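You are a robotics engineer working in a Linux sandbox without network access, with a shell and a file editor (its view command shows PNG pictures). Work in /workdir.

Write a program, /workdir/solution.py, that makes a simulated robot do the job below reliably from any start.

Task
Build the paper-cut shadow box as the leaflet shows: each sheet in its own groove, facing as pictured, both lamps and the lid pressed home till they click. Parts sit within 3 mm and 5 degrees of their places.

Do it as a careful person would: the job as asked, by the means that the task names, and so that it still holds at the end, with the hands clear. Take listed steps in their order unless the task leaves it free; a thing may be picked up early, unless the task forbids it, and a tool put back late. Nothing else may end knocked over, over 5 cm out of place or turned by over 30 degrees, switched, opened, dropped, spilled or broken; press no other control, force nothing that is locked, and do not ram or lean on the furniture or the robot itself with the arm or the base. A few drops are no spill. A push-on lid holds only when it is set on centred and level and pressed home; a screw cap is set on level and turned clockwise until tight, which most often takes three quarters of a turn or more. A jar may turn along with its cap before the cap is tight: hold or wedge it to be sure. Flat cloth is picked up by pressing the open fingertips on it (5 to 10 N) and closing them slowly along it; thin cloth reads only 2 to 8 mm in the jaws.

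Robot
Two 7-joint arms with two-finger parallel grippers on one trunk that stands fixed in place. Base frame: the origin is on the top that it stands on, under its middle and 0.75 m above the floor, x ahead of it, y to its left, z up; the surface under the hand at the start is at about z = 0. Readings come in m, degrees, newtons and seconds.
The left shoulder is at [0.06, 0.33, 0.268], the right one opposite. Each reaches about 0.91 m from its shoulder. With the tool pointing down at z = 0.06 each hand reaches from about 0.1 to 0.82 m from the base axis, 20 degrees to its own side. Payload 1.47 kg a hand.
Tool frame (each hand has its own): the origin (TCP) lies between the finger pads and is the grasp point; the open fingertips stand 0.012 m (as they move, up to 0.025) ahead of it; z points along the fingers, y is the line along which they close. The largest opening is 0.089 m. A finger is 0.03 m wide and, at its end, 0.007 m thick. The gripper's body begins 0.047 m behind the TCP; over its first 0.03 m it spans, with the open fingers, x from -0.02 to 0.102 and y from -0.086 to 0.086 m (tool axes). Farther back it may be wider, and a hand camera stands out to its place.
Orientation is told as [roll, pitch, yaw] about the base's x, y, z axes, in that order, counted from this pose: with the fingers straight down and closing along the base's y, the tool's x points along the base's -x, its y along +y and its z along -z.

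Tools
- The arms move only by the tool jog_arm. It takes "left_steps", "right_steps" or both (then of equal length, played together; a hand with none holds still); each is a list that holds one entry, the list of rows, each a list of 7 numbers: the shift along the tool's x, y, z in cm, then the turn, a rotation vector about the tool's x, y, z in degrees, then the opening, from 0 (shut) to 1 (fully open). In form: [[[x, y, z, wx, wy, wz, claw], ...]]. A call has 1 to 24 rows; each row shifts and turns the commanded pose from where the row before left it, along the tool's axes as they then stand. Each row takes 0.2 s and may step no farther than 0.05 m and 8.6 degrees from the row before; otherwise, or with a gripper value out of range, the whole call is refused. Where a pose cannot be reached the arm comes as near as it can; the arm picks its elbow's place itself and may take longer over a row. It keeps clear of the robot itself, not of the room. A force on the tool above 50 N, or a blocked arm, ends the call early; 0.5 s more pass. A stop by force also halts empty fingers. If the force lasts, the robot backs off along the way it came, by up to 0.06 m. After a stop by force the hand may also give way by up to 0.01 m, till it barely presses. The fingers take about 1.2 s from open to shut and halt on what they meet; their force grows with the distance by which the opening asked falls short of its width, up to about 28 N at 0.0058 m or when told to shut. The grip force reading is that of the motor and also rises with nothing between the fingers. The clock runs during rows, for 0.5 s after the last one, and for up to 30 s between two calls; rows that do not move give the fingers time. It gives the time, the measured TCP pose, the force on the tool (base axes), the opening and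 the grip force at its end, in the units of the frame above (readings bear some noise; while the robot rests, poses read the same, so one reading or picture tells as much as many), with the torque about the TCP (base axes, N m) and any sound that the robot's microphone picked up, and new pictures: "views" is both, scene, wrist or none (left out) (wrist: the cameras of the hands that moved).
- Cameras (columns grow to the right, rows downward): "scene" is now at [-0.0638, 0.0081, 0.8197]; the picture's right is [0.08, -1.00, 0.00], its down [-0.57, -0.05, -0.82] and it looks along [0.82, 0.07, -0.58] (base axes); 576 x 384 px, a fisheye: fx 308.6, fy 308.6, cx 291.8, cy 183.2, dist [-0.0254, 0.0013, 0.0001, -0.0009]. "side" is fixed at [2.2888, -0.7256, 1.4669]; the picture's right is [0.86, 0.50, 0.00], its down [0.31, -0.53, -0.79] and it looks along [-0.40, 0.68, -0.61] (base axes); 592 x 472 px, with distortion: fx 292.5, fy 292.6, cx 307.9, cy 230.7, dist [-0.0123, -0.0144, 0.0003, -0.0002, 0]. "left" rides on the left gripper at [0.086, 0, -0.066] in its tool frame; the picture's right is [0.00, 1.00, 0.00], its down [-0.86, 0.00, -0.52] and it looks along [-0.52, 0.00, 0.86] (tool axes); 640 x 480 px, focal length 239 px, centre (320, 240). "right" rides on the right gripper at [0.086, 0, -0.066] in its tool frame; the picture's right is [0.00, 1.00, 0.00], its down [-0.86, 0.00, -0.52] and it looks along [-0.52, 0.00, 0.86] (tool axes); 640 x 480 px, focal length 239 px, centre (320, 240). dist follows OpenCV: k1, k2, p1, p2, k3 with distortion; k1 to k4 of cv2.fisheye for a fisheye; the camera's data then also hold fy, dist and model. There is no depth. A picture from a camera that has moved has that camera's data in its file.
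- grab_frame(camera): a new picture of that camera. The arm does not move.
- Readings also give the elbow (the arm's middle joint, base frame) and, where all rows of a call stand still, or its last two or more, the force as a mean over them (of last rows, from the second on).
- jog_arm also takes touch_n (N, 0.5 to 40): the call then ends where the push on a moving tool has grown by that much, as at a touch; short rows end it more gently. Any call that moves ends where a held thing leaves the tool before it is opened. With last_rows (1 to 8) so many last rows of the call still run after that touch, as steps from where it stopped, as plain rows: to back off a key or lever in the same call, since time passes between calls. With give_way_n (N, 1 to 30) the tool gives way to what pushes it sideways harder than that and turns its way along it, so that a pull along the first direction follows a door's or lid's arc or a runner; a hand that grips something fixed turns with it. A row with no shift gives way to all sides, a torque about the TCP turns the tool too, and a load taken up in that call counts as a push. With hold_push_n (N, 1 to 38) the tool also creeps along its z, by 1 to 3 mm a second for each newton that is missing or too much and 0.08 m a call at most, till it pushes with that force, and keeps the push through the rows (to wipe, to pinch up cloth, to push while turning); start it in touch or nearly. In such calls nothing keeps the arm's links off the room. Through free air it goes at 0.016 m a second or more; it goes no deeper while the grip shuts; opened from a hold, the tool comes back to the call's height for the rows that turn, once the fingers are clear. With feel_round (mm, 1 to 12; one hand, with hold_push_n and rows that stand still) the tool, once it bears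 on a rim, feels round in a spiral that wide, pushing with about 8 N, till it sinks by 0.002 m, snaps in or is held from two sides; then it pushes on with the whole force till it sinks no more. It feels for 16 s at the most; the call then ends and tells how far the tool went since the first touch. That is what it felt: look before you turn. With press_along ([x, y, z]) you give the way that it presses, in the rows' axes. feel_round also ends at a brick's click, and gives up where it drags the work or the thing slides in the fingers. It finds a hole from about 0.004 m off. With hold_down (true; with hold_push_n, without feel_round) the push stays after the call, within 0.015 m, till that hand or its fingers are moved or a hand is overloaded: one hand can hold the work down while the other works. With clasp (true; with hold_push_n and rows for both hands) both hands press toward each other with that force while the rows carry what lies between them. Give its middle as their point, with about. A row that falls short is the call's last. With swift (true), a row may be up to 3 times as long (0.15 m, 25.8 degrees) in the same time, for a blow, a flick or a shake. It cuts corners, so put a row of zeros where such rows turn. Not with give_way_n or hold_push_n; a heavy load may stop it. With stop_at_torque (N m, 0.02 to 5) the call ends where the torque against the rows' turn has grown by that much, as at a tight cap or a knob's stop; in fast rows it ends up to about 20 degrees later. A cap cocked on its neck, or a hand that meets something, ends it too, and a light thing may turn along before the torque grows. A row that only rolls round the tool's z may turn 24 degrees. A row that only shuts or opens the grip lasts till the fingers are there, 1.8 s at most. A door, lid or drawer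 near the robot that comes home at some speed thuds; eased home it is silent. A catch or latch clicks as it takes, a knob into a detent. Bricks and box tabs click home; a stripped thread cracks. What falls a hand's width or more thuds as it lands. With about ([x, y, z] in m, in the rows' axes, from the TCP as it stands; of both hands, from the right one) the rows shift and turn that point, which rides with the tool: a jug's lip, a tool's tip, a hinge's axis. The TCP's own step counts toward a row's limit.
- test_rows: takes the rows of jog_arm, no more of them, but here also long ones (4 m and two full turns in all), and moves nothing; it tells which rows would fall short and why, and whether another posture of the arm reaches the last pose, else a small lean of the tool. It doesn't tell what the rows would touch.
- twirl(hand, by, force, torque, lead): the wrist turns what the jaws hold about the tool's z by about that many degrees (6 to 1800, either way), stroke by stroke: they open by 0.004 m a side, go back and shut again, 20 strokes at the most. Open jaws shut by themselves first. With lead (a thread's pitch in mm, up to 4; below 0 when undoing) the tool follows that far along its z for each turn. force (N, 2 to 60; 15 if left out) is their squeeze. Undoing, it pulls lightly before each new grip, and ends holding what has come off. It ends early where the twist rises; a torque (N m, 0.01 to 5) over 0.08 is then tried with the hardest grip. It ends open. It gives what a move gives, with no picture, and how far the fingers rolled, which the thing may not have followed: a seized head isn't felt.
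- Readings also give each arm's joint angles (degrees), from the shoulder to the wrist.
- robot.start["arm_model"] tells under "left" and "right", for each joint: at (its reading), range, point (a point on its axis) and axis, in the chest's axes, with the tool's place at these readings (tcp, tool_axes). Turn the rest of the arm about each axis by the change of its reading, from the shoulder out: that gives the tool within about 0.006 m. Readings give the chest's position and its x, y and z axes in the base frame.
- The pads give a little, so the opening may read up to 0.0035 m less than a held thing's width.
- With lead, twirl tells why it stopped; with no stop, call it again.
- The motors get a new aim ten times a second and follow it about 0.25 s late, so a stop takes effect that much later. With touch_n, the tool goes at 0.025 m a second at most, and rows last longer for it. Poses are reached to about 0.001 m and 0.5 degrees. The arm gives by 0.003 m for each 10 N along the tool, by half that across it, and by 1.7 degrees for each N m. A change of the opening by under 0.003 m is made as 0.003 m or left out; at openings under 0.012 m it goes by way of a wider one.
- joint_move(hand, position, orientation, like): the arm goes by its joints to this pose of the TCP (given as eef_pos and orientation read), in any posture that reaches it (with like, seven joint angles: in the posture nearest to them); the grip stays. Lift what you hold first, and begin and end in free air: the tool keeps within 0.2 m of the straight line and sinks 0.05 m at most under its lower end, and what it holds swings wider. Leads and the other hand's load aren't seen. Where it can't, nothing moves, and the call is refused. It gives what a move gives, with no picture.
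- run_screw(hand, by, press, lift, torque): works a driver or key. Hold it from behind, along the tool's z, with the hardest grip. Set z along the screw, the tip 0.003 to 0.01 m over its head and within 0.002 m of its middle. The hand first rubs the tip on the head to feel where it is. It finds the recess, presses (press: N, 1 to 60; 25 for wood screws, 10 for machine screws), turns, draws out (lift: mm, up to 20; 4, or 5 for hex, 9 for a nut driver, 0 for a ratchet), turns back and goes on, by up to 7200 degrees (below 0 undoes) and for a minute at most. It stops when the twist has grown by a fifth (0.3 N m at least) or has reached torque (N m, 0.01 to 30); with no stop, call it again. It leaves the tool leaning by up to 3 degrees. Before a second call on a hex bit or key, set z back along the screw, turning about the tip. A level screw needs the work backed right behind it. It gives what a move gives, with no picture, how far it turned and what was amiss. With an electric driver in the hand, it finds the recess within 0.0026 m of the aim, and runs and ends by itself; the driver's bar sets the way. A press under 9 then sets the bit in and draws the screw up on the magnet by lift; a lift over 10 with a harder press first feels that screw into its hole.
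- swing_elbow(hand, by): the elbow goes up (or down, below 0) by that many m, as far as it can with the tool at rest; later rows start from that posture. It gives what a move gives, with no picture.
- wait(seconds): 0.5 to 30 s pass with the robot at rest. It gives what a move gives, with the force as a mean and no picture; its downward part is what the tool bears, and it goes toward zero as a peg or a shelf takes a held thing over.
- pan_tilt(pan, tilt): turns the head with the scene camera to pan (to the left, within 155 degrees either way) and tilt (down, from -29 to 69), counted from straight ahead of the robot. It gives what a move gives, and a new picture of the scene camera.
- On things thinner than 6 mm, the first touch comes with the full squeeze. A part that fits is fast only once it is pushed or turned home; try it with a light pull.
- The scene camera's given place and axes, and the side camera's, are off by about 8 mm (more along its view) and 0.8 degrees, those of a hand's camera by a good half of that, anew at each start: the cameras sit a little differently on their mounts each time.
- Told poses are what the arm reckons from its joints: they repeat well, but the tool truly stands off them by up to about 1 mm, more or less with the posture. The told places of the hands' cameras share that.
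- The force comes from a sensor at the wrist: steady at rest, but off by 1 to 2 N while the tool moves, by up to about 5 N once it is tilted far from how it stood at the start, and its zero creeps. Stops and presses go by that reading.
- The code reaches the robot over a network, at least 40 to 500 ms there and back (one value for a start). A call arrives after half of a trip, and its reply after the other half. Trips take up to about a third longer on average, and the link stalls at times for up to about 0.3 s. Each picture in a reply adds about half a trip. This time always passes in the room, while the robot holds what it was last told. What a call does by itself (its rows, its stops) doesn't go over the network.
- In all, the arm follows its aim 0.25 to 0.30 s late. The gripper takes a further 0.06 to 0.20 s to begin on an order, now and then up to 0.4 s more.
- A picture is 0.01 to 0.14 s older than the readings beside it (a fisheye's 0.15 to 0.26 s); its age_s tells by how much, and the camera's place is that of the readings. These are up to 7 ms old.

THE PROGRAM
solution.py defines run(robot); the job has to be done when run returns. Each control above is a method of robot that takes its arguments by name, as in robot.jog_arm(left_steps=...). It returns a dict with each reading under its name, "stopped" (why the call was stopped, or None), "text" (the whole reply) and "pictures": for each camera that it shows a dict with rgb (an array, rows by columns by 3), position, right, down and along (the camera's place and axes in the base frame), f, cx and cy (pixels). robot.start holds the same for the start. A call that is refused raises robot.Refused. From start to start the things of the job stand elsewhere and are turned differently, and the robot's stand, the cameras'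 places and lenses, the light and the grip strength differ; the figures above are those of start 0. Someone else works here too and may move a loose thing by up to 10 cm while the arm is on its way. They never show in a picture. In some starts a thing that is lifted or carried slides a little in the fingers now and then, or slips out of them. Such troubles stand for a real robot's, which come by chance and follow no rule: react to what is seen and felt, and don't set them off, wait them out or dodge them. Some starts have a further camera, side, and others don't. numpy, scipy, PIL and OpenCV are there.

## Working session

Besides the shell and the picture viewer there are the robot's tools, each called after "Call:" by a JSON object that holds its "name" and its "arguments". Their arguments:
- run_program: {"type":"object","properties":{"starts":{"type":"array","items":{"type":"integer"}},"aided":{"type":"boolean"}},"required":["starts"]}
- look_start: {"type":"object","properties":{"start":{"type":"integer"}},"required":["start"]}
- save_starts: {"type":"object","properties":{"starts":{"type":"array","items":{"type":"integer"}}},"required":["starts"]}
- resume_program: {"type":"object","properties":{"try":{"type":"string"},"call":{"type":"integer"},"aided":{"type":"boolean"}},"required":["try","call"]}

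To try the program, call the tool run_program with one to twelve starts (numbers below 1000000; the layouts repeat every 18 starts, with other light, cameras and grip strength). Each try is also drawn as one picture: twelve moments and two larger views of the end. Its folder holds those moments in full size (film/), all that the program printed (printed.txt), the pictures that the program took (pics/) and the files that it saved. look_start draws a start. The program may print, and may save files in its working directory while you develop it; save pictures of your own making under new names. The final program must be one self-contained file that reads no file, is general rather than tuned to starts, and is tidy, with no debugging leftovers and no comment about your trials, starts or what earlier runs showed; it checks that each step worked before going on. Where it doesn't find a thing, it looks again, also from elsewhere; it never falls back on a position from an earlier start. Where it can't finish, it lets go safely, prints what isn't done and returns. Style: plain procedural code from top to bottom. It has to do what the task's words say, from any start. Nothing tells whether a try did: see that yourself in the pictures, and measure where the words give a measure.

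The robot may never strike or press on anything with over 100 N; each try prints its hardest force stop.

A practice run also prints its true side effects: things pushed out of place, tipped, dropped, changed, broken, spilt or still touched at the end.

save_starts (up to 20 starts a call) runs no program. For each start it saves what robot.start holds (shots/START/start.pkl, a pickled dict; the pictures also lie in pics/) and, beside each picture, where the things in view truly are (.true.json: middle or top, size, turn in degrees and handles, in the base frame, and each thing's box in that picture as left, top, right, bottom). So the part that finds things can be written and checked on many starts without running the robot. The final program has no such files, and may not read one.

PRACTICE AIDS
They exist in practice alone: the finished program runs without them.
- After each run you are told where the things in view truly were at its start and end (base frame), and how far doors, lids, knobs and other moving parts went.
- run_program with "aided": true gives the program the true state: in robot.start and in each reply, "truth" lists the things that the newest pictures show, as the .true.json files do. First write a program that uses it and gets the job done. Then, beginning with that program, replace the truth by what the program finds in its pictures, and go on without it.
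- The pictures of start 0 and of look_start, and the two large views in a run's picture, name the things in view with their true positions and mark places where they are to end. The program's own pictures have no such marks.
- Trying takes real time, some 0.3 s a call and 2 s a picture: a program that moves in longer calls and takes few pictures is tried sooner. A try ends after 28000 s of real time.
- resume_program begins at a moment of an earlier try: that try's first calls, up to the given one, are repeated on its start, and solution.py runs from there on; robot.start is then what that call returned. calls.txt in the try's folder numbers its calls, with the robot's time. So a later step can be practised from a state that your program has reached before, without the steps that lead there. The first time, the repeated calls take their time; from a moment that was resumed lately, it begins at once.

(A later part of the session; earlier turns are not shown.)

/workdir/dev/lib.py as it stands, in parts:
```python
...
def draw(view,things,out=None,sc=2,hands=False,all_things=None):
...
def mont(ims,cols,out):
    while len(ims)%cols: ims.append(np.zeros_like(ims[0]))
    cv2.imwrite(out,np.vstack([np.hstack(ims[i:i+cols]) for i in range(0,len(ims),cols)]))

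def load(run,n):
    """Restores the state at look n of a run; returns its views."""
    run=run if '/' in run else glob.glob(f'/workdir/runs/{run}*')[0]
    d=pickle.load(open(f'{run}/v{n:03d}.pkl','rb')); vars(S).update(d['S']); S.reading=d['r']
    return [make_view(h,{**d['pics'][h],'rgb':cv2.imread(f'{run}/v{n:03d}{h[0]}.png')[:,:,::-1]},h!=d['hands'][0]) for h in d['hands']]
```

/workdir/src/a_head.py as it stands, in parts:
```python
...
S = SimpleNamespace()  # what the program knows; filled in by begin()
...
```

```bash
cd /workdir; cat src/f0_plan.py; cat src/f_job.py
```

```text
# ---------------------------------------------------------------- grasping what lies askew

def wireframe(low, high, pitch=4):
    """Points along the edges of a box."""
    counts = np.int_((high - low) / pitch) + 2
    grid = np.stack(np.meshgrid(*map(np.linspace, low, high, counts)), -1).reshape(-1, 3)
    return grid[((grid == low) | (grid == high)).sum(1) > 1]


def hand_points(width):
    """Points on the gripper and the wrist, and points in the gap between the fingers."""
    boxes = [*hand_boxes(width), box((-60, 60), (-60, 60), (-330, -200))]
    return (np.vstack([wireframe(low, high, 4 if high[2] > -20 else 12) for low, high in boxes]),
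            wireframe(*box((-15, 15), (-width / 2, width / 2), (0, FINGERTIP))))


def obstacles(but):
    return bodies_of(S.things, but) + [(level(S.things["rack"]), LEAFLET + GROUND)]


def free(hand, pose, points, bodies):
    """Whether the hand can come down and straight on to that pose without touching anything."""
    back = pose @ shift(0, 0, -35)
    if pose[2, 2] > -0.2 or min(spare_reach(hand, pose), spare_reach(hand, raised(back, 30))) < 8:
        return False
    if any(depth_in(apply(at, points), bodies).max() > -2
           for at in (pose, pose @ shift(0, 0, -15), back, raised(back, 40))):
        return False
    low, high = posture(hand, pose), posture(hand, above(hand, back, HIGH + 20))
    return low is not None and high is not None and abs(low - high).max() < 70


def edge_axes(quarter):
    """Axes on the middle of a sheet's edge, z pointing out of it; 0 is the top edge."""
    half = 72 if quarter % 180 else SHEET_HEIGHT / 2
    return shift(0, 0, SHEET_HEIGHT / 2) @ turn(quarter, 0, 0) @ shift(0, 0, half)


def edge_grasp(quarter, along, lean, depth=20):
    """The TCP in a sheet's axes with the fingers over one of its edges."""
    depth -= 15 * abs(np.sin(np.radians(lean)))
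    return edge_axes(quarter) @ shift(0, along, -depth) @ tool(-90, lean) @ shift(0, 0, -FINGERTIP)


def plain(grasp, width, risk=0):
    """A way to take a thing: the opening, the TCP's poses in the thing's axes, the final grasp."""
    return SimpleNamespace(width=width, poses=[grasp], grasp=grasp, risk=risk)


def scoop(grasp, quarter, tilt, risk):
    """A way to take a sheet: one finger goes under an edge and tilts it up about the far one."""
    hinge = edge_axes(quarter + 180) @ turn(180, 0, 0)
    lifts = [hinge @ turn(0, tilt * part, 0) @ inv(hinge) for part in np.linspace(0, 1, 5)]
    edge, up = edge_axes(quarter)[:3, 3], np.sign(tilt) * lifts[-1][:3, 0]
    poses = [shift(apply(lift, edge) - apply(lifts[-1], edge) + over * up) @ lifts[-1] @ grasp
             for lift, over in zip(lifts, (10.5, 10, 8, 5, 0))]
    return SimpleNamespace(width=30, poses=poses, grasp=grasp, risk=risk + 2)


def sheet_ways(name):
    """The ways to take a sheet by its faces. Those that get less of the card count as risky."""
    pose, ways = S.things[name], []
    pad = [(x, 0, FINGERTIP - z) for x in range(-14, 15, 2) for z in range(1, 24, 2)]
    for quarter, depth, lean in product(range(0, 360, 90), (20, 13), range(-60, 61, 15)):
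        edge = pose @ edge_axes(quarter)
        lying = abs(edge[2, 0]) > 0.3 and abs(edge[2, 1]) < 0.35 and edge[2, 2] > -0.1
        for along, roll in product(sorted(range(-63, 64, 9), key=abs), (0, 180)):
            grasp = edge_grasp(quarter, along, lean, depth) @ turn(0, 0, roll)
            bite = 4 * np.sum(depth_in(apply(grasp, pad), [(np.eye(4), MODELS[name].boxes)]) > 0)
            if bite < 150:
                continue
            risk = 2 * (bite < 250) + (depth < 20)
            ways.append(plain(grasp, 14, risk))
            if lying and bite > 330 and along % 18 == 0 and lean in (0, 30, -30):
                ways += [scoop(grasp, quarter, tilt * np.sign(pose[2, 0]), risk + tilt // 40 * 2)
                         for tilt in (24, 36, 48)]
    return ways


def plan(hand, name, ways, goals):
    """The safest and most upright free way that serves for the first goal that can be served."""
    source, others = S.things[name], obstacles(name)
    shapes = {width: hand_points(width) for width in {way.width for way in ways}}
    open_ways = []
    for way in ways:
        (points, gap), poses = shapes[way.width], source @ np.array(way.poses)
        if (poses[0, 2, 2] < -0.2 and depth_in(apply(poses[-1], gap), others).max() < -1
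                and all(depth_in(apply(pose, points), others).max() < -1 for pose in poses[1:])
                and free(hand, poses[0], points, obstacles(None)) and spare_reach(hand, poses[-1]) > 8):
            open_ways.append(way)
    for goal in goals:
        for way in sorted(open_ways, key=lambda way: way.risk - min(
                slant(source @ way.poses[0]), slant(goal @ way.grasp)) // 10):
            if slant(goal @ way.grasp) > 115 and free(hand, goal @ way.grasp, shapes[way.width][0], others):
                return way, goal
    raise Wedged("the fingers cannot get at it where it lies")


def way_out(hand, shifts):
    """Of these shifts, the one on which the hand and what it holds brush past the least."""
    name = S.held[hand][0]
    points = np.vstack([apply(S.things[name], wireframe(*MODELS[name].boxes[0])),
                        apply(tcp(hand), hand_points(opening(hand))[0])])
    parts = np.linspace(0.1, 1, 16)[:, None, None]
    return min(shifts, key=lambda way: np.sum(depth_in(points + parts * way, obstacles(name)) > -1))


def leeway(frame):
    """The reach that the arms have to spare for the lid and for the foremost groove."""
    return min(spare_reach("left", frame @ raised(HOMES["lid"], 60) @ tool(0)),
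               spare_reach("right", frame @ shift(GROOVES[-1], 0, FRAME_TOP + 8) @ edge_grasp(0, 0, 45)))


def better_place():
    """A free place beside the rack for the frame, if it stands out of reach; else None."""
    now = leeway(S.things["frame"])
    if now >= 0:
        return None
    loose = bodies_of({name: pose for name, pose in S.things.items() if name not in S.done}, "frame")
    places = [S.things["rack"] @ shift(8, y, 0) for y in range(240, 400, 5)]
    places = [pose for pose in places if leeway(pose) > now + 10
              and depth_in(apply(pose, MODELS["frame"].edges[:, :3]), loose).max() < -6]
    return max(places, key=lambda pose: min(leeway(pose), 15), default=None)


# ---------------------------------------------------------------- handling the parts

def centred(name, grip):
    """The jaws put the part's axis, or a sheet's whole plane, midway between them."""
    grip = grip.copy()
    if name in SHEETS:
        normal = grip[:3, 0]
        grip[:3, :3] = (turn(np.degrees(np.cross(normal, (0, np.sign(normal[1]), 0)))) @ grip)[:3, :3]
    else:
        axis = grip[:3, 2]
        grip[:3, :3] = (turn(np.degrees(np.cross(axis, axis * (1, 0, 1)))) @ grip)[:3, :3]
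    grip[1, 3] = 0
    return grip


def close_on(hand, thickness, *poses):
    """Goes straight on through the poses and grips."""
    back, width = S.aim[hand], opening(hand)
    if not move(hand, *poses, step=5, touch=5):
        move(hand, back)
        raise Trouble("the fingers met something on the way to it")
    set_fingers(hand, 0)
    jog({hand: [np.zeros(6)] * 2})
    if not max(0.6 * thickness, thickness - 4) < opening(hand) < thickness + 2:
        set_fingers(hand, width)
        move(hand, back)
        raise Trouble("the fingers did not get it")


def take(hand, name, thickness, *poses):
    close_on(hand, thickness, *poses)
    S.stores[name] = S.things[name]
    S.held[hand] = name, centred(name, inv(tcp(hand)) @ S.things[name]), opening(hand)


def holding(hand, pose):
    """The pose of the TCP that puts the held thing at that pose of the frame's axes."""
    pose = S.things["frame"] @ pose
    return within_reach(hand, pose @ inv(S.held[hand][1]), pose[:3, 3], 3)


def release(hand, width):
    del S.held[hand]
    set_fingers(hand, width)
    jog({hand: [np.zeros(6)] * 2})


def watch_from(hand):
    """The right hand watches the frame from its side, the left hand from behind it."""
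    pose = S.things["frame"] @ (shift(-20, -250, 200) @ tool(-90, 65) if hand == "right" else
                                shift(-240, 0, 320) @ tool(0, -30) @ inv(shift(CAMERA)))
    pose = within_reach(hand, pose)
    if norm((S.aim[hand] - pose)[:3, 3]) > 20:
        go_over(hand, pose)
    set_fingers(hand, FULL_OPENING)


def inspect(hand, watched):
    """Finds the frame anew and, with the other hand's camera to help, the held part."""
    name, grip, _ = S.held[hand]
    views = look(hand, OTHER[hand]) if watched else look(hand)
    spot(views, "frame", STANDING)
    if not watched:
        return views
    place(name, tcp(hand) @ centred(name, grip))
    fit(views, {"frame": (S.things["frame"], STANDING)}, (2, 1.5))
    spot(views, name, IN_HAND, slides(hand))
    poses, _ = fit(views, {"frame": (S.things["frame"], STANDING), name: (S.things[name], IN_HAND)},
                   (3, 2, 1.5, 1.5))
    for thing, pose in poses.items():
        place(thing, pose)
    return views


def line_up(hand, goal, tolerance, watched=True):
    """Brings the held part to a goal in the frame's axes, by sight. Returns the last views."""
    for _ in range(4):
        frame = S.things["frame"]
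        travel(hand, holding(hand, goal))
        if watched:
            watch_from(OTHER[hand])
        views = inspect(hand, watched)
        if watched and norm((S.things["frame"] - frame)[:3, 3]) > 20:
            park(OTHER[hand])
        name, grip, _ = S.held[hand]
        miss = untwist(inv(holding(hand, goal) @ grip) @ S.things[name])
        if norm(miss[:2]) < tolerance and abs(miss[2]) < 3 and norm(miss[3:]) < 1.5:
            break
    return views


def at_home(name):
    miss = inv(S.things["frame"] @ HOMES[name]) @ S.things[name]
    askew = slant(miss) if name in LAMPS else norm(wrap(untwist(miss)[3:], 180 if name == "lid" else 360))
    return norm(miss[:2, 3]) < 3 and miss[2, 3] < 4.5 and askew < 4


def set_down(hand, name, width):
    """Lowers a lamp or the lid onto its catch and lets go."""
    move(hand, holding(hand, raised(HOMES[name], -2)), step=2, touch=4)
    if not at_home(name):
        raise Trouble("it stands on a rim")
    release(hand, width)
    travel(hand, raised(tcp(hand), 10))


def press_home(hand, name, snaps):
    """Presses on the part's top with the shut fingertips till one more click has been heard."""
    height = LAMP_HEIGHT if name in LAMPS else LID_HEIGHT
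    top = apply(S.things["frame"] @ HOMES[name], (0, 0, height + FINGERTIP + 1))
    pose = shift(top) @ tool(heading(tcp(hand)) + 180)
    travel(hand, raised(pose, 8))
    for _ in range(2):
        if S.snaps > snaps:
            return
        set_fingers(hand, 0)
        move(hand, raised(pose, -4), step=2, touch=3)
        for force in (12, 18, 24, 31, 38):
            if S.snaps == snaps:
                jog({hand: [np.zeros(6)] * 8}, hold_push_n=force, give_way_n=2)
        jog({hand: [(0, 0, -1, 0, 0, 0)] * 4 + [np.zeros(6)]})
        S.aim[hand] = tcp(hand)
        travel(hand, raised(pose, 15))
    if S.snaps == snaps:
        raise Trouble("it did not click")


def bring_near():
    """Slides the frame by its side wall to where both arms reach it, if they do not."""
    hand, grasp, goal = "right", shift(10, -76.5, FRAME_TOP + 8) @ tool(180, 15), better_place()
    if goal is None:
        return
    park("left")
    set_fingers(hand, 32)
    go_over(hand, raised(S.things["frame"] @ grasp, 70))
    spot(look(hand), "frame", STANDING)
    start = level(S.things["frame"])
    goal = level(raised(goal, (start - goal)[2, 3]))
    travel(hand, raised(start @ grasp, 30))
    close_on(hand, 17, start @ grasp)
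    move(hand, goal @ grasp, step=5, touch=14)
    set_fingers(hand, 32)
    place("frame", level(tcp(hand) @ inv(grasp)))
    travel(hand, raised(tcp(hand), 70))
    spot(look(hand), "frame", STANDING)


def fetch_lamp(name):
    hand = "left"
    bring_near()
    if slant(S.things[name]) > 45:
        stand_lamp(name)
    lamp = S.things[name] @ turn(0, 0, heading(S.things["frame"]) - heading(S.things[name]))
    grasp = shift(0, 0, LAMP_HEIGHT - 4) @ tool(180)
    place(name, lamp)
    watch_from("right")
    set_fingers(hand, 45)
    go_over(hand, lamp @ raised(grasp, 50), 240)
    spot(look(hand), name, STANDING, spread(lamp, 16, 0, 4))
    lamp = S.things[name]
    travel(hand, lamp @ raised(grasp, 35))
    take(hand, name, 21, lamp @ grasp)
    if not move(hand, lamp @ raised(grasp, 30), step=5, touch=14):
        release(hand, 45)
        raise Trouble("it is caught where it stands")


def insert_lamp(name):
    hand, home, snaps = "left", HOMES[name], S.snaps
    over = raised(home, FRAME_TOP)
    bring_near()
    watch_from("right")
    go_over(hand, holding(hand, over), 300)
    line_up(hand, over, 3)
    if better_place() is not None:
        raise Trouble("the frame stands out of reach")
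    if not move(hand, holding(hand, raised(home, 30)), step=5, touch=4):
        raise Trouble("it met something in the frame")
    line_up(hand, raised(home, 20), 0.8, False)
    set_down(hand, name, 27)
    press_home(hand, name, snaps)


def set_aside(hand, goal):
    """Stands the held part at a pose in the rack or on the board, and lets go."""
    pose = goal @ inv(S.held[hand][1])
    go_over(hand, within_reach(hand, raised(pose, 45), spare=3), HIGH + 20)
    for beside in (0, 2.5, -2.5):
        pose = within_reach(hand, goal @ shift(beside, 0, 0) @ inv(S.held[hand][1]), spare=3)
        travel(hand, within_reach(hand, raised(pose, 45), spare=3))
        move(hand, raised(pose, -BOARD - 4), step=4, touch=3)
        if (tcp(hand) - pose)[2, 3] < 15:
            break
    release(hand, opening(hand) + 16)
    travel(hand, tcp(hand) @ shift(0, 0, -35))


def stand_up(hand, name, ways, goals, thickness, shifts):
    """Takes a fallen part, draws it out by one of the shifts and stands it at one of the goals."""
    way, goal = plan(hand, name, ways, goals)
    poses = [S.things[name] @ pose for pose in way.poses]
    set_fingers(hand, way.width)
    go_over(hand, poses[0] @ shift(0, 0, -35))
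    S.things[name] = poses[-1] @ inv(way.grasp)
    take(hand, name, thickness, *poses)
    S.stores[name] = goal
    out = within_reach(hand, shift(way_out(hand, shifts)) @ poses[-1], spare=3)
    if not move(hand, out, step=5, touch=7 if name in SHEETS else 14):
        release(hand, way.width)
        move(hand, tcp(hand) @ shift(0, 0, -35))
        raise Trouble("it is caught where it lies")
    set_aside(hand, goal)


def stand_lamp(name):
    """Draws a lying lamp out lengthwise, as something may rest on it, and stands it where its top lay."""
    source = S.things[name]
    ways = [plain(shift(0, 0, height) @ tool(yaw, -45) @ shift(0, 0, -back), 31)
            for height in range(72, 40, -4) for back in (27, 29.5) for yaw in (0, 10, -10)]
    foot = level(source @ shift(11, 0, 85) @ turn(0, -90, 0))
    goals = [foot @ turn(0, 0, yaw) for yaw in (180, 135, 225, 90, 270, 45, 315, 0)]
    stand_up("left", name, ways, goals, 21, [50 * source[:3, 2] + (0, 0, 30)])


def free_slots(name):
    return [slot for slot in rack_slots() if vacant(name, slot)]


def stand_sheet(name):
    """Takes a fallen sheet by any free edge and stands it in the rack, as nearly right as can be."""
    slots = sorted(free_slots(name), key=lambda slot: abs(slot[0, 3] - 520))
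    stands = [shift(0, y, z) @ turn(0, 0, yaw) @ turn(quarter, 0, 0) @ shift(0, 0, -SHEET_HEIGHT / 2)
              for quarter, y, z in ((0, 0, 55), (90, -66, 72), (270, -66, 72), (180, 0, 55)) for yaw in (0, 180)]
    up, face = np.array((0, 0, 60)), S.things[name][:3, 0] * np.sign(S.things[name][2, 0])
    stand_up("right", name, sheet_ways(name), [slot @ stand for stand in stands for slot in slots], 2.6,
             [up, up + 30 * face, up - 50 * face[2] * face])


def make_room(name):
    """Moves the standing sheet that is nearest to a fallen one to a slot farther from it."""
    def distance(pose):
        return abs(apply(inv(pose) @ S.things[name], (0, 0, SHEET_HEIGHT / 2))[0])

    standing = [other for other in SHEETS if other != name and in_rack(other)]
    for other in sorted(standing, key=lambda other: distance(S.things[other]))[:2]:
        slots = [slot for slot in free_slots(other) if distance(slot) > distance(S.things[other]) + 30]
        if slots:
            return stand_up("right", other, sheet_ways(other), sorted(slots, key=distance, reverse=True), 2.6,
                            [np.array((0, 0, 60))])
    raise Wedged("the fingers cannot get at it where it lies")


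def in_rack(name):
    misses = [untwist(inv(slot) @ S.things[name]) for slot in rack_slots()]
    return any((abs(miss) < (8, 45, 8, 5, 6, 8)).all() for miss in misses)


def sheet_grasp(name):
    """The TCP in a sheet's axes, leaning no more than the arm needs to reach the groove."""
    for lean in (25, 30, 35, 40, 45):
        grasp = edge_grasp(0, 0, lean)
        if spare_reach("right", S.things["frame"] @ raised(HOMES[name], FRAME_TOP) @ grasp) > 12:
            break
    return grasp


def fetch_sheet(name):
    hand, grasp = "right", sheet_grasp(name)
    for _ in range(6):
        if in_rack(name):
            break
        try:
            stand_sheet(name)
        except Wedged:
            make_room(name)
        find_again(hand, name)
    if not in_rack(name):
        raise Trouble("it does not stay upright in the rack")
    set_fingers(hand, 20)
    go_over(hand, within_reach(hand, raised(S.things[name] @ shift(-35, 0, 0) @ grasp, 55)), 220)
    watch_from("left")
    spot(look(hand), name, SLOTTED, spread(S.things[name], 20, 0, 3))
    tip = apply(S.things[name] @ grasp, (0, 0, FINGERTIP))
    pose = within_reach(hand, S.things[name] @ grasp, tip, 6, S.things[name][:3, 1])
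    travel(hand, within_reach(hand, raised(pose, 30), spare=3))
    take(hand, name, 2.6, pose)
    beside = holding(hand, shift(0, -220, ALOFT) @ HOMES[name])
    travel(hand, within_reach(hand, raised(pose, 35), spare=3),
           within_reach(hand, raised(pose, FRAME_TOP + 12)), beside)


def check_window(view, name):
    """Puts the held sheet back if its window shows that it is another one, or faces away."""
    pose, shares = S.things[name], {}
    things = {thing: S.things[thing] for thing in ["frame"] + S.done}
    for other, yaw in [(other, yaw) for other in SHEETS if other not in S.done for yaw in (0, 180)]:
        shares[other, yaw] = np.mean(edges_found(view, other, {**things, other: pose @ turn(0, 0, yaw)}))
    other, yaw = max(shares, key=shares.get)
    if shares[other, yaw] > shares[name, 0] + 0.04:
        set_aside("right", S.stores[name])
        S.things[name], S.things[other] = S.things[other], S.things[name] @ turn(0, 0, yaw)
        S.stores[name] = S.things[name]
        raise Trouble("the window of the sheet in the hand was not as pictured")


def insert_sheet(name):
    hand, home = "right", HOMES[name]
    over = raised(home, FRAME_TOP - FRAME_FLOOR + 8)
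    watch_from("left")
    line_up(hand, raised(home, ALOFT), 5)
    check_window(line_up(hand, over, 0.8)[1], name)
    if not move(hand, holding(hand, raised(over, -22)), step=2, touch=2.5):
        raise Trouble("it did not enter its groove")
    # The opening fingers would push the sheet behind, so they let go just above its top edge.
    tips = apply(inv(S.held[hand][1]), [(x, 0, FINGERTIP) for x in (-15, 15)])
    last = holding(hand, raised(home, max(2, SHEET_HEIGHT - tips[:, 2].min())))
    if not move(hand, last, step=5, touch=4):
        raise Trouble("it stuck in its groove")
    release(hand, 12)
    travel(hand, raised(last, 10), within_reach(hand, raised(last, 70)))
    views = look(hand, "left")
    spot(views, "frame", STANDING)
    fit(views, {"frame": (S.things["frame"], STANDING)}, (2, 1.5))
    place(name, S.things["frame"] @ home)
    spot(views, name, IN_GROOVE, [S.things[name][None]])
    if not at_home(name):
        raise Trouble("it is not down in its groove")


def lay_lid(name):
    """Takes a leaning lid by its knob and lays it where it lay before."""
    ways = [plain(shift(0, 0, 29) @ tool(yaw, lean) @ shift(0, 0, past - FINGERTIP), 45)
            for lean, past in ((0, 11), (15, 8), (30, 4), (-15, 8), (-30, 4)) for yaw in range(0, 360, 15)]
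    goals = [level(S.stores.get(name, S.things[name])) @ turn(0, 0, yaw) for yaw in (0, 180)]
    stand_up("left", name, ways, goals, 26, [25 * S.things[name][:3, 2] + (0, 0, 35)])


def fetch_lid(name):
    hand = "left"
    if slant(S.things[name]) > 15:
        lay_lid(name)
    watch_from("right")
    set_fingers(hand, 55)
    away = (S.things[name] - S.things["frame"])[:2, 3]
    yaw = easy_yaw(hand, S.things[name][:3, 3], np.degrees(np.arctan2(away[1], away[0])) + 180)
    go_over(hand, vantage(hand, apply(S.things[name], (0, 0, 14)), yaw, 0, 270), 260)
    views = look(hand)
    spot(views, name, LYING, spread(S.things[name], 130, 90))
    grasp = shift(0, 0, LID_HEIGHT + 1) @ tool(yaw - heading(S.things[name]))
    go_over(hand, within_reach(hand, raised(S.things[name] @ grasp, 60)), 200)
    before = S.things[name]
    spot(look(hand) + views, name, LYING)
    if norm((S.things[name] - before)[:3, 3]) > 15:
        raise Trouble("it was moved")
    travel(hand, raised(S.things[name] @ grasp, 35))
    take(hand, name, 26, S.things[name] @ grasp)


def insert_lid(name):
    hand, snaps = "left", S.snaps
    over = raised(HOMES[name], LID_SKIRT + 12)
    end = S.things["frame"] @ over @ inv(S.held[hand][1])
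    if abs(wrap(heading(end) - 15)) > 90:
        place(name, S.things[name] @ turn(0, 0, 180))
    watch_from("right")
    go_over(hand, holding(hand, over), 205)
    line_up(hand, over, 1.2)
    set_down(hand, name, 45)
    press_home(hand, name, snaps)


def install(name):
    hand, fetch, insert = (("right", fetch_sheet, insert_sheet) if name in SHEETS else
                           ("left", fetch_lamp, insert_lamp) if name in LAMPS else
                           ("left", fetch_lid, insert_lid))
    missing = name if slant(S.things[name]) > 45 else None  # what lies may have rolled since
    for _ in range(6):
        try:
            if hand in S.held:
                move(hand, above(hand, tcp(hand), 245), step=20)
            if hand in S.held and missing == name:
                set_aside(hand, S.stores[name])
            if missing:
                find_again(hand, missing)
            if hand not in S.held and not (name in SHEETS and at_home(name)):
                fetch(name)
            if hand in S.held:
                insert(name)
            S.done.append(name)
            return place("frame", S.things["frame"])
        except Trouble as trouble:
            print(f"The {name}: {trouble}.")
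            missing = trouble.name if isinstance(trouble, Lost) else None if hand in S.held else name
    raise Trouble(f"the {name} would not go in")


def withdraw(hand):
    """Puts back what the hand still holds, and takes the hand clear."""
    for _ in range(2):
        try:
            if hand in S.held:
                set_aside(hand, S.stores[S.held[hand][0]])
            return park(hand)
        except (Trouble, Blocked, S.robot.Refused) as trouble:
            print(f"The {hand} hand is not clear: {trouble}.")


def run(robot):
    begin(robot)
    try:
        survey()
        for name in HOMES:
            install(name)
    except (Trouble, Blocked, robot.Refused) as trouble:
        print(f"Stopped: {trouble}.")
    for hand in sorted(HANDS, key=lambda hand: hand in S.held):
        withdraw(hand)
    missing = [name for name in HOMES if name not in S.done]
    print("Not done: " + ", ".join(missing) if missing else "The shadow box is built.")
```

```bash
cd /workdir; cat dev/hooks.py dev/x_drop2.py dev/build.sh dev/sum2.sh dev/t26.py dev/t28.py dev/lib.py; ls runs | tail -30
```

```text
# ======== development hooks
import pickle as _pk, time as _tm, traceback as _tb
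np.set_printoptions(precision=1,suppress=True,linewidth=220)
_D=SimpleNamespace(n=0,truth={},calls=0)
def _short(n): return n.split()[0]
def _log(*a): print(f"[{S.reading['clock']:.0f}]",*a)
def _state():
    return {k:v for k,v in vars(S).items() if k not in('robot','reading')}
_look=look
def look(*hands):
    v=_look(*hands); _D.n+=1
    for h in hands: cv2.imwrite(f'v{_D.n:03d}{h[0]}.png',S.reading['pictures'][h]['rgb'][:,:,::-1])
    _pk.dump({'hands':hands,'r':{k:x for k,x in S.reading.items() if k!='pictures'},'pics':{h:{k:x for k,x in S.reading['pictures'][h].items() if k!='rgb'} for h in hands},'S':_state()},open(f'v{_D.n:03d}.pkl','wb'))
    return v
_spot=spot
def spot(views,name,*a,**k):
    b=S.things[name]; t=_tm.process_time(); ok=False
    try: _spot(views,name,*a,**k); ok=True
    except Lost: pass
    sh={name:np.array([fit_one(vv,name,S.things[name],(.01,)*6,(1.5,1.5))[1] for vv in [views]+[[v] for v in views]*(len(views)>1)])}
    _log(f'  v{_D.n} spot',_short(name),ok,(100*sh[name]).round(),'moved',untwist(inv(b)@S.things[name]),f'{_tm.process_time()-t:.1f}s')
    if not ok: raise Lost(name)
_inspect=inspect
def inspect(hand,*w):
    v=_inspect(hand,*w); n=S.held[hand][0]
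    _log('  rel home',untwist(inv(S.things['frame']@HOMES[n])@S.things[n]),'frame',untwist(S.things['frame'])); return v
_jog=jog
def jog(rows,**o):
    r=_jog(rows,**o); h=list(rows)[0]; _D.calls+=1
    ex=[l[:16] if 'as much as was asked' in l else l[:150] for l in S.reading['text'].split('\n') if not l.startswith(('left_','right_','clock','chest','head','left joints','right joints')) and 'picture' not in l and l.strip()]
    if r or ex or 'hold_push_n' in o: _log('  jog',h[0],o,tcp(h)[:3,3],'F',S.reading[h+'_ft_force'],'T',S.reading[h+'_wrist_torque'],'op',round(opening(h),1),ex)
    return r
def _wrap(fn):
    f=globals()[fn]
    def g(*a,**k):
        _log(fn,*[x for x in a if isinstance(x,str)])
        try: return f(*a,**k)
        except Trouble as e: _log('  TROUBLE in',fn,':',e); raise
    globals()[fn]=g
for _f in ('fetch_lamp','fetch_sheet','fetch_lid','insert_lamp','insert_sheet','insert_lid','seek','find_again','stand_up','make_room','set_aside','check_window'): _wrap(_f)
_cal=calibrate
def calibrate(hand,*a):
    m=S.mount[hand]; v=_cal(hand,*a); _log('calibrated',hand,untwist(inv(m)@S.mount[hand]),'nudges',np.array([norm(x.nudge[:3]) for x in v]),'frame',untwist(S.things['frame'])); return v
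_survey=survey
def survey():
    _survey()
    for n,p in S.things.items(): _log('  ',n,untwist(p))
def _truth(tag=''):
    for t in S.reading.get('truth') or []: _D.truth[t['name']+(str(round(t['centre'][1],2)) if 'lamp' in t['name'] else '')]=t
def _postmortem():
    try:
        _log('post: tcp',*[tcp(h)[:3,3] for h in HANDS],{h:v[0] for h,v in S.held.items()})
        S.robot.wait(seconds=1); look('right','left')
        if S.held: return
        F=S.things['frame']
        for h in HANDS: set_fingers(h,FULL_OPENING); park(h)
        for h,y,yaw,lean in (('right',-130,-90,5),('right',-130,-20,20),('left',130,90,5),('left',130,180,20)):
            go_over(h,vantage(h,apply(F,(0,y,50)),yaw,lean,340)); look(h); _truth()
            if lean==20: park(h)
        for t in _D.truth.values():
            if t['tilt']>1: _log('  TILTED',t['name'],t['centre'],t['yaw'],t['tilt'],t['foot_top_z'])
    except Exception: _tb.print_exc()
_run=run
def run(robot):
    import builtins,io,sys
    keep=io.StringIO(); old=sys.stdout; sys.stdout=keep
    try: _run(robot)
    except BaseException: _tb.print_exc(file=keep)
    finally: sys.stdout=old
    open('log.txt','w').write(keep.getvalue()); print(keep.getvalue().strip().split('\n')[-1][:150])
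_swing=swing
def swing(hand,goal):
    a=np.round(S.reading[hand+'_joint angles']); _swing(hand,goal); b=np.round(S.reading[hand+'_joint angles'])
    ex=[l[:150] for l in S.reading['text'].split('\n') if not l.startswith(('left_','right_','clock','chest','head','left joints','right joints')) and l.strip()]
    _log('  swing',hand,hand in S.held and 'NOTE held',a,'->',b,untwist(inv(goal)@tcp(hand)).round(),ex)

_fa=find_again
def find_again(hand,name):
    _D.lost=getattr(_D,'lost',0)+1
    try: _fa(hand,name); _log('  NOTE found',name,'in frame axes',untwist(inv(S.things['rack' if name in SHEETS else 'frame'])@S.things[name]).round(),f'v{_D.n}',_terr(name))
    except Lost: _log('  NOTE not found',_terr(name)); raise
def _terr(name):
    t=_D.last.get(name.split()[0].replace('gold','gold-edged'))
    return t and (t['centre'],t['tilt'],'err',(apply(S.things[name],(0,0,55))-1000*np.array(t['centre'])).round())
_D.last={}; _D.el={}
_note=note
def note(r):
    for t in r.get('truth') or []: _D.last[t['name'].split()[0]]=t
    for h in HANDS:
        e=1000*np.array(r[h+'_elbow']); _D.el[h]=max(_D.el.get(h,0),abs(e[1]))
    return _note(r)
_plan=plan
def plan(hand,name,*a):
    t=_tm.process_time(); w,goal=_plan(hand,name,*a); _log('  NOTE plan',name[:5],w.risk,apply(w.grasp,(0,0,25)).round()[1:],'scoop' if len(w.poses)>1 else 'plain',round(180-slant(S.things[name]@w.poses[0])),round(180-slant(goal@w.grasp)),'goal',untwist(inv(S.things['rack'])@goal).round(),f'{_tm.process_time()-t:.0f}s'); return w,goal
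import resource as _rs
_run2=run
def run(robot):
    _run2(robot); open('log.txt','a').write(f'rss {_rs.getrusage(0).ru_maxrss//1024} cpu {_tm.process_time():.0f} el {[round(x) for x in _D.el.values()]} t {S.reading["clock"]:.0f}\n')

_bn=bring_near
def bring_near():
    if better_place() is not None: _log('NOTE bring_near',round(leeway(S.things['frame'])),untwist(better_place()))
    _bn()

_D.rng=None; _D.dropped=[]
_travel=travel
def travel(hand,*goals,**k):
    """dev: lets some sheets go, on the move, on their way to the groove"""
    if _D.rng is None: _D.rng=np.random.default_rng(int(S.robot.start['pictures']['left']['rgb'].sum())+_SEED)
    name=S.held.get(hand,[None])[0]
    if name in SHEETS and len(goals)==3 and name not in _D.dropped and _D.rng.random()<_P[list(SHEETS).index(name)]:
        _D.dropped.append(name)
        first=len(rows_through(hand,goals[:2],40)); rows=rows_through(hand,goals,40)
        if _D.rng.random()<_FAR: rows=rows_through(hand,[*goals,holding(hand,raised(HOMES[name],ALOFT))],40)
        n=int(_D.rng.integers(first,len(rows)+1)); rows=(rows+[np.zeros(6)]*2)[:n+2]; grip=S.held.pop(hand)[1]
        note(S.robot.jog_arm(right_steps=[[[*map(float,r),0. if i<n-1 else .14] for i,r in enumerate(rows)]]))
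        S.claw[hand]=.14; S.aim[hand]=tcp(hand); S.things[name]=tcp(hand)@grip
        _log('NOTE dropped',name,untwist(inv(S.things['rack'])@S.things[name])[:3].round())
        raise Lost(name)
    return _travel(hand,*goals,**k)
_SEED=3; _P=(.1,.1,.2,.3,.7,.8,.9); _FAR=.25
#!/bin/bash
cd /workdir; if [ "$1" = final ]; then cat src/*.py > solution.py; else cat src/*.py dev/hooks.py $1 > solution.py; fi; python -m pyflakes solution.py 2>/dev/null | head; python -c "import ast;ast.parse(open('solution.py').read())"; wc -l solution.py
#!/bin/bash
# compact summary of recoveries
python dev/sum.py $1 200 | grep -v "TROUBLE in fetch_sheet\|spot .* True\|swing \|TROUBLE in stand_up : the fingers cannot" | sed -E 's/ in frame axes//; s/ v([0-9]+) .*/ v\1/; s/NOTE //; s/ +/ /g; s/\. / /g; s/\.\]/]/g; s/^ ?[a-z]+ \[/[/' | awk '{k=$0; gsub(/^\[[0-9]+\]|v[0-9]+.*/,"",k); if(!(k in s) || /^==/ || /plan/){print}; s[k]=1; if(/^==/) delete s}' | cut -c1-${2:-110}
from lib import *
import re,lib,collections
CASES=[('037_start0','blue boat',66),('037_start1','orange sunset',31),('037_start3','blue boat',43),('037_start7','black fir',62),('037_start17','black fir',58),('030_start3','green hill',57)]
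def state(run,name,v):
    run='/workdir/runs/'+run; f=f'/tmp/st_{os.path.basename(run)}_{v}.pkl'
    views=[load(run,n)[0] for n in range(v-3,v+1)]
    if not os.path.exists(f):
        last=S.things.pop(name); follow_board(views); S.things[name]=fallen_sheet(views,name,last); pickle.dump(S.things,open(f,'wb'))
    S.things=pickle.load(open(f,'rb'))
def why(hand,pose,points,bodies):
    back = pose @ shift(0, 0, -35)
    if pose[2, 2] > -0.2: return 'flat'
    if any(depth_in(apply(at, points), bodies).max() > -2 for at in (pose, pose @ shift(0, 0, -15), back, raised(back, 40))): return 'hit'
    if min(spare_reach(hand, pose), spare_reach(hand, raised(back, 30))) < 8: return 'reach'
    low, high = posture(hand, pose), posture(hand, above(hand, back, HIGH + 20))
    return 'low' if low is None else 'high' if high is None else 'jump' if abs(low-high).max()>=70 else 'ok'
def su(hand,name,ways,goals,th,shifts):
    src=S.things[name]; others=obstacles(name); C=collections.Counter(); sh={w:hand_points(w) for w in (18,30)}; ex={}
    for w in ways:
        p,g=sh[w.width]
        r='gap' if not all(depth_in(apply(src@q,g),others).max()<-2 for q in w.poses) else why(hand,src@w.poses[0],p,obstacles(None))
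        if r=='ok' and len(w.poses)>1: r='end '+why(hand,src@w.poses[2],p,others)
        C[len(w.poses),r]+=1
        if r not in('gap','hit','flat'): ex.setdefault((len(w.poses),r),(round(180-slant(src@w.poses[0])),apply(w.grasp,(0,0,25)).round()[1:],round(heading(src@w.poses[0]))))
    print('   ',dict(C)); print('   ',ex)
if __name__=='__main__':
  lib.stand_up=su
  for run,name,v in CASES:
    state(run,name,v); print(run,name,untwist(inv(S.things['rack'])@S.things[name]).round(),[round((inv(S.things['rack'])@S.things[n])[0,3]) for n in SHEETS if n!=name and n not in S.done])
    stand_sheet(name)
from t26 import *
def su(hand,name,ways,goals,th,shifts):
    t=time.process_time(); w,goal=plan(hand,name,ways,goals); src=S.things[name]
    print('    ',name[:5],'n',len(w.poses),'risk',w.risk,'slants',round(180-slant(src@w.poses[0])),round(180-slant(goal@w.grasp)),'tip',apply(w.grasp,(0,0,25)).round()[1:],'goal',untwist(inv(S.things['rack'])@goal).round(),f'{time.process_time()-t:.0f}s')
    S.things[name]=goal
lib.stand_up=su
os.system('rm -f /tmp/st_*')
for run,name,v in CASES[:5]+[('036_start122','black fir',60),('036_start122','black fir',56),('036_start129','gold pane',52),('037_start14','green hill',42),('037_start14','black fir',76),('031_start10','green hill',49)]:
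    state(run,name,v); print(run,name,untwist(inv(S.things['rack'])@S.things[name]).round())
    for _ in range(6):
        if in_rack(name): break
        try:
            try: stand_sheet(name)
            except Wedged: make_room(name)
        except Wedged: print('     wedged'); break
import sys,json,pickle,glob,time,os,cv2,numpy as np
np.set_printoptions(precision=2,suppress=True,linewidth=200)
src=''.join(open(f).read() for f in sorted(glob.glob('/workdir/src/*.py')))
exec(compile(src,'main','exec'),globals())
def fake(s):
    st=pickle.load(open(f'/workdir/shots/{s}/start.pkl','rb')); begin(SimpleNamespace(start=st)); return st
def xview(f,hand,other=False):
    d=pickle.load(open(f,'rb')); S.reading=d['r']; return make_view(hand,d['pic'],other)
def truth(s):
    T={}
    for f in glob.glob(f'/workdir/shots/{s}/pics/000_*.true.json'):
        for t in json.load(open(f))['things']: T.setdefault(t['name']+('' if 'lamp' not in t['name'] else str(round(t['centre'][1],1))),t)
    return T
def draw(view,things,out=None,sc=2,hands=False,all_things=None):
    im=cv2.resize(np.clip(view.image,0,255).astype('u1')[:,:,::-1],None,fx=sc,fy=sc,interpolation=cv2.INTER_CUBIC).copy()
    T={**S.things,**things}
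    for name in things:
        e=visible_edges(view,name,T)
        if not len(e): continue
        err,w,_,_=edge_errors(view,T[name],np.eye(4),e,1.5); uv=pixels(view,apply(inv(camera(view))@T[name],e[:,:3]))
        for a,b,c in zip(uv,err,w): cv2.circle(im,tuple(int(u) for u in (a+.5)*sc),1,(0,255,0) if abs(b)<1 and c>0 else (0,0,255),-1)
    if hands:
        g=np.stack(np.meshgrid(np.arange(0,640,4),np.arange(0,480,4)),-1).reshape(-1,2); P=apply(camera(view),np.c_[(g-view.centre)/view.f,np.ones(len(g))]*600)
        for a in g[hidden(camera(view)[:3,3],P,view.hands)]: cv2.circle(im,tuple(int(u) for u in (a+.5)*sc),1,(255,200,0),-1)
    if out: cv2.imwrite(out,im)
    return im
def mont(ims,cols,out):
    while len(ims)%cols: ims.append(np.zeros_like(ims[0]))
    cv2.imwrite(out,np.vstack([np.hstack(ims[i:i+cols]) for i in range(0,len(ims),cols)]))

def load(run,n):
    """Restores the state at look n of a run; returns its views."""
    run=run if '/' in run else glob.glob(f'/workdir/runs/{run}*')[0]
    d=pickle.load(open(f'{run}/v{n:03d}.pkl','rb')); vars(S).update(d['S']); S.reading=d['r']
    return [make_view(h,{**d['pics'][h],'rgb':cv2.imread(f'{run}/v{n:03d}{h[0]}.png')[:,:,::-1]},h!=d['hands'][0]) for h in d['hands']]
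034_start121
034_start122
034_start123
034_start124
034_start125
034_start126
034_start131
035_start122
036_start122
036_start127
036_start128
036_start129
036_start130
036_start132
036_start133
036_start134
037_start0
037_start1
037_start14
037_start15
037_start17
037_start3
037_start7
037_start8
038_start0
038_start1
038_start17
038_start3
038_start7
038_start9
```

```bash
cd /workdir; ls runs/038_start0 | head -5; awk '/^\[(4[6-9][0-9]|5[0-9][0-9]|6[0-9][0-9])\]/ || /^The|^Stop/' runs/038_start0/log.txt | cut -c1-190 | tail -50
```

```text
calls.txt
film
film.png
log.txt
pics
[493] stand_up right gold pane
[493]   NOTE plan gold  0 [ 0. 98.] plain 30 30 goal [135.   0.   0.   0.   0.   0.] 7s
[513]   swing right False [ 30.  20. -29.  78.   9.  85.  92.] -> [ -4.  31.   5.  63.  27.  90. -93.] [ 1. -0. -1. -0. -0. -0.] []
[523] set_aside right
[528] NOTE dropped gold pane [ 77. 204. 139.]
[528]   TROUBLE in set_aside : the gold pane is not where it was
[528]   TROUBLE in stand_up : the gold pane is not where it was
[528]   TROUBLE in make_room : the gold pane is not where it was
[528]   TROUBLE in fetch_sheet : the gold pane is not where it was
The black fir: the gold pane is not where it was.
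[528] find_again right gold pane
[553]   NOTE found gold pane in frame axes [102. 128.  16. -13.  -0.   0.] v64 ([0.708, -0.043, 0.081], 14, 'err', array([-1.,  1., -1.]))
[553] fetch_sheet black fir
[553] stand_up right black fir
[553]   NOTE plan black 2 [ 0. 98.] scoop 36 30 goal [-90.   0.  -0.   0.   0.   0.] 2s
[566]   swing right False [ 29.  42. -33.  45.  22.  90.  96.] -> [ -3.  42.   2.  44.  30. 104. -87.] [ 0. -0.  0.  0. -0.  0.] []
[578]   TROUBLE in stand_up : the fingers did not get it
[578]   TROUBLE in fetch_sheet : the fingers did not get it
The black fir: the fingers did not get it.
[578] find_again right black fir
[599]   NOTE found black fir in frame axes [-48.   1.  30.   0.  90.  -0.] v68 ([0.621, -0.188, 0.043], 90, 'err', array([-0.,  1., -1.]))
[599] fetch_sheet black fir
[599] stand_up right black fir
[599]   TROUBLE in stand_up : the fingers cannot get at it where it lies
[599] make_room black fir
[599]   TROUBLE in make_room : the fingers cannot get at it where it lies
[599]   TROUBLE in fetch_sheet : the fingers cannot get at it where it lies
The black fir: the fingers cannot get at it where it lies.
[599] find_again right black fir
[614]   swing right False [ 22.   6. -16.  93.   2.  81.  95.] -> [  24.   -3.   -3.  104.    0.   80. -140.] [ 0. -0.  0.  0.  0. -0.] []
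[630]   NOTE found black fir in frame axes [-48.   1.  30.   0.  90.  -0.] v72 ([0.621, -0.188, 0.043], 90, 'err', array([-0.,  1., -1.]))
[630] fetch_sheet black fir
[630] stand_up right black fir
[630]   TROUBLE in stand_up : the fingers cannot get at it where it lies
[630] make_room black fir
[630]   TROUBLE in make_room : the fingers cannot get at it where it lies
[630]   TROUBLE in fetch_sheet : the fingers cannot get at it where it lies
The black fir: the fingers cannot get at it where it lies.
[630] find_again right black fir
[644]   swing right False [ 31.   7. -26.  93.   3.  81.  95.] -> [  31.   -3.  -10.  104.   -0.   80. -139.] [-0. -0. -0.  0.  0. -0.] []
[660]   NOTE found black fir in frame axes [-48.   1.  30.   0.  90.  -0.] v76 ([0.621, -0.188, 0.043], 90, 'err', array([-0.,  1., -1.]))
[660] fetch_sheet black fir
[660] stand_up right black fir
[660]   TROUBLE in stand_up : the fingers cannot get at it where it lies
[660] make_room black fir
[660]   TROUBLE in make_room : the fingers cannot get at it where it lies
[660]   TROUBLE in fetch_sheet : the fingers cannot get at it where it lies
The black fir: the fingers cannot get at it where it lies.
Stopped: the black fir would not go in.
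[674]   swing right False [ 40.   7. -36.  93.   4.  81.  94.] -> [ -2. -11.  -3. 112.  -0.  79. -95.] [ 0.  0. -0. -0.  0.  0.] []
```

```bash
cd /workdir/dev; cat > t29.py <<'E'
from lib import *
ims=[]
run=sys.argv[1]; name=sys.argv[2]
for n in map(int,sys.argv[3:]):
    v=load(run,n)[0]
    ims.append(draw(v,{name:S.things[name]},sc=1))
mont(ims,2,'/workdir/view/m.png')
E
python t29.py 038_start0 "black fir" 58 60 62 64 66 68
```

```text
(no output)
```

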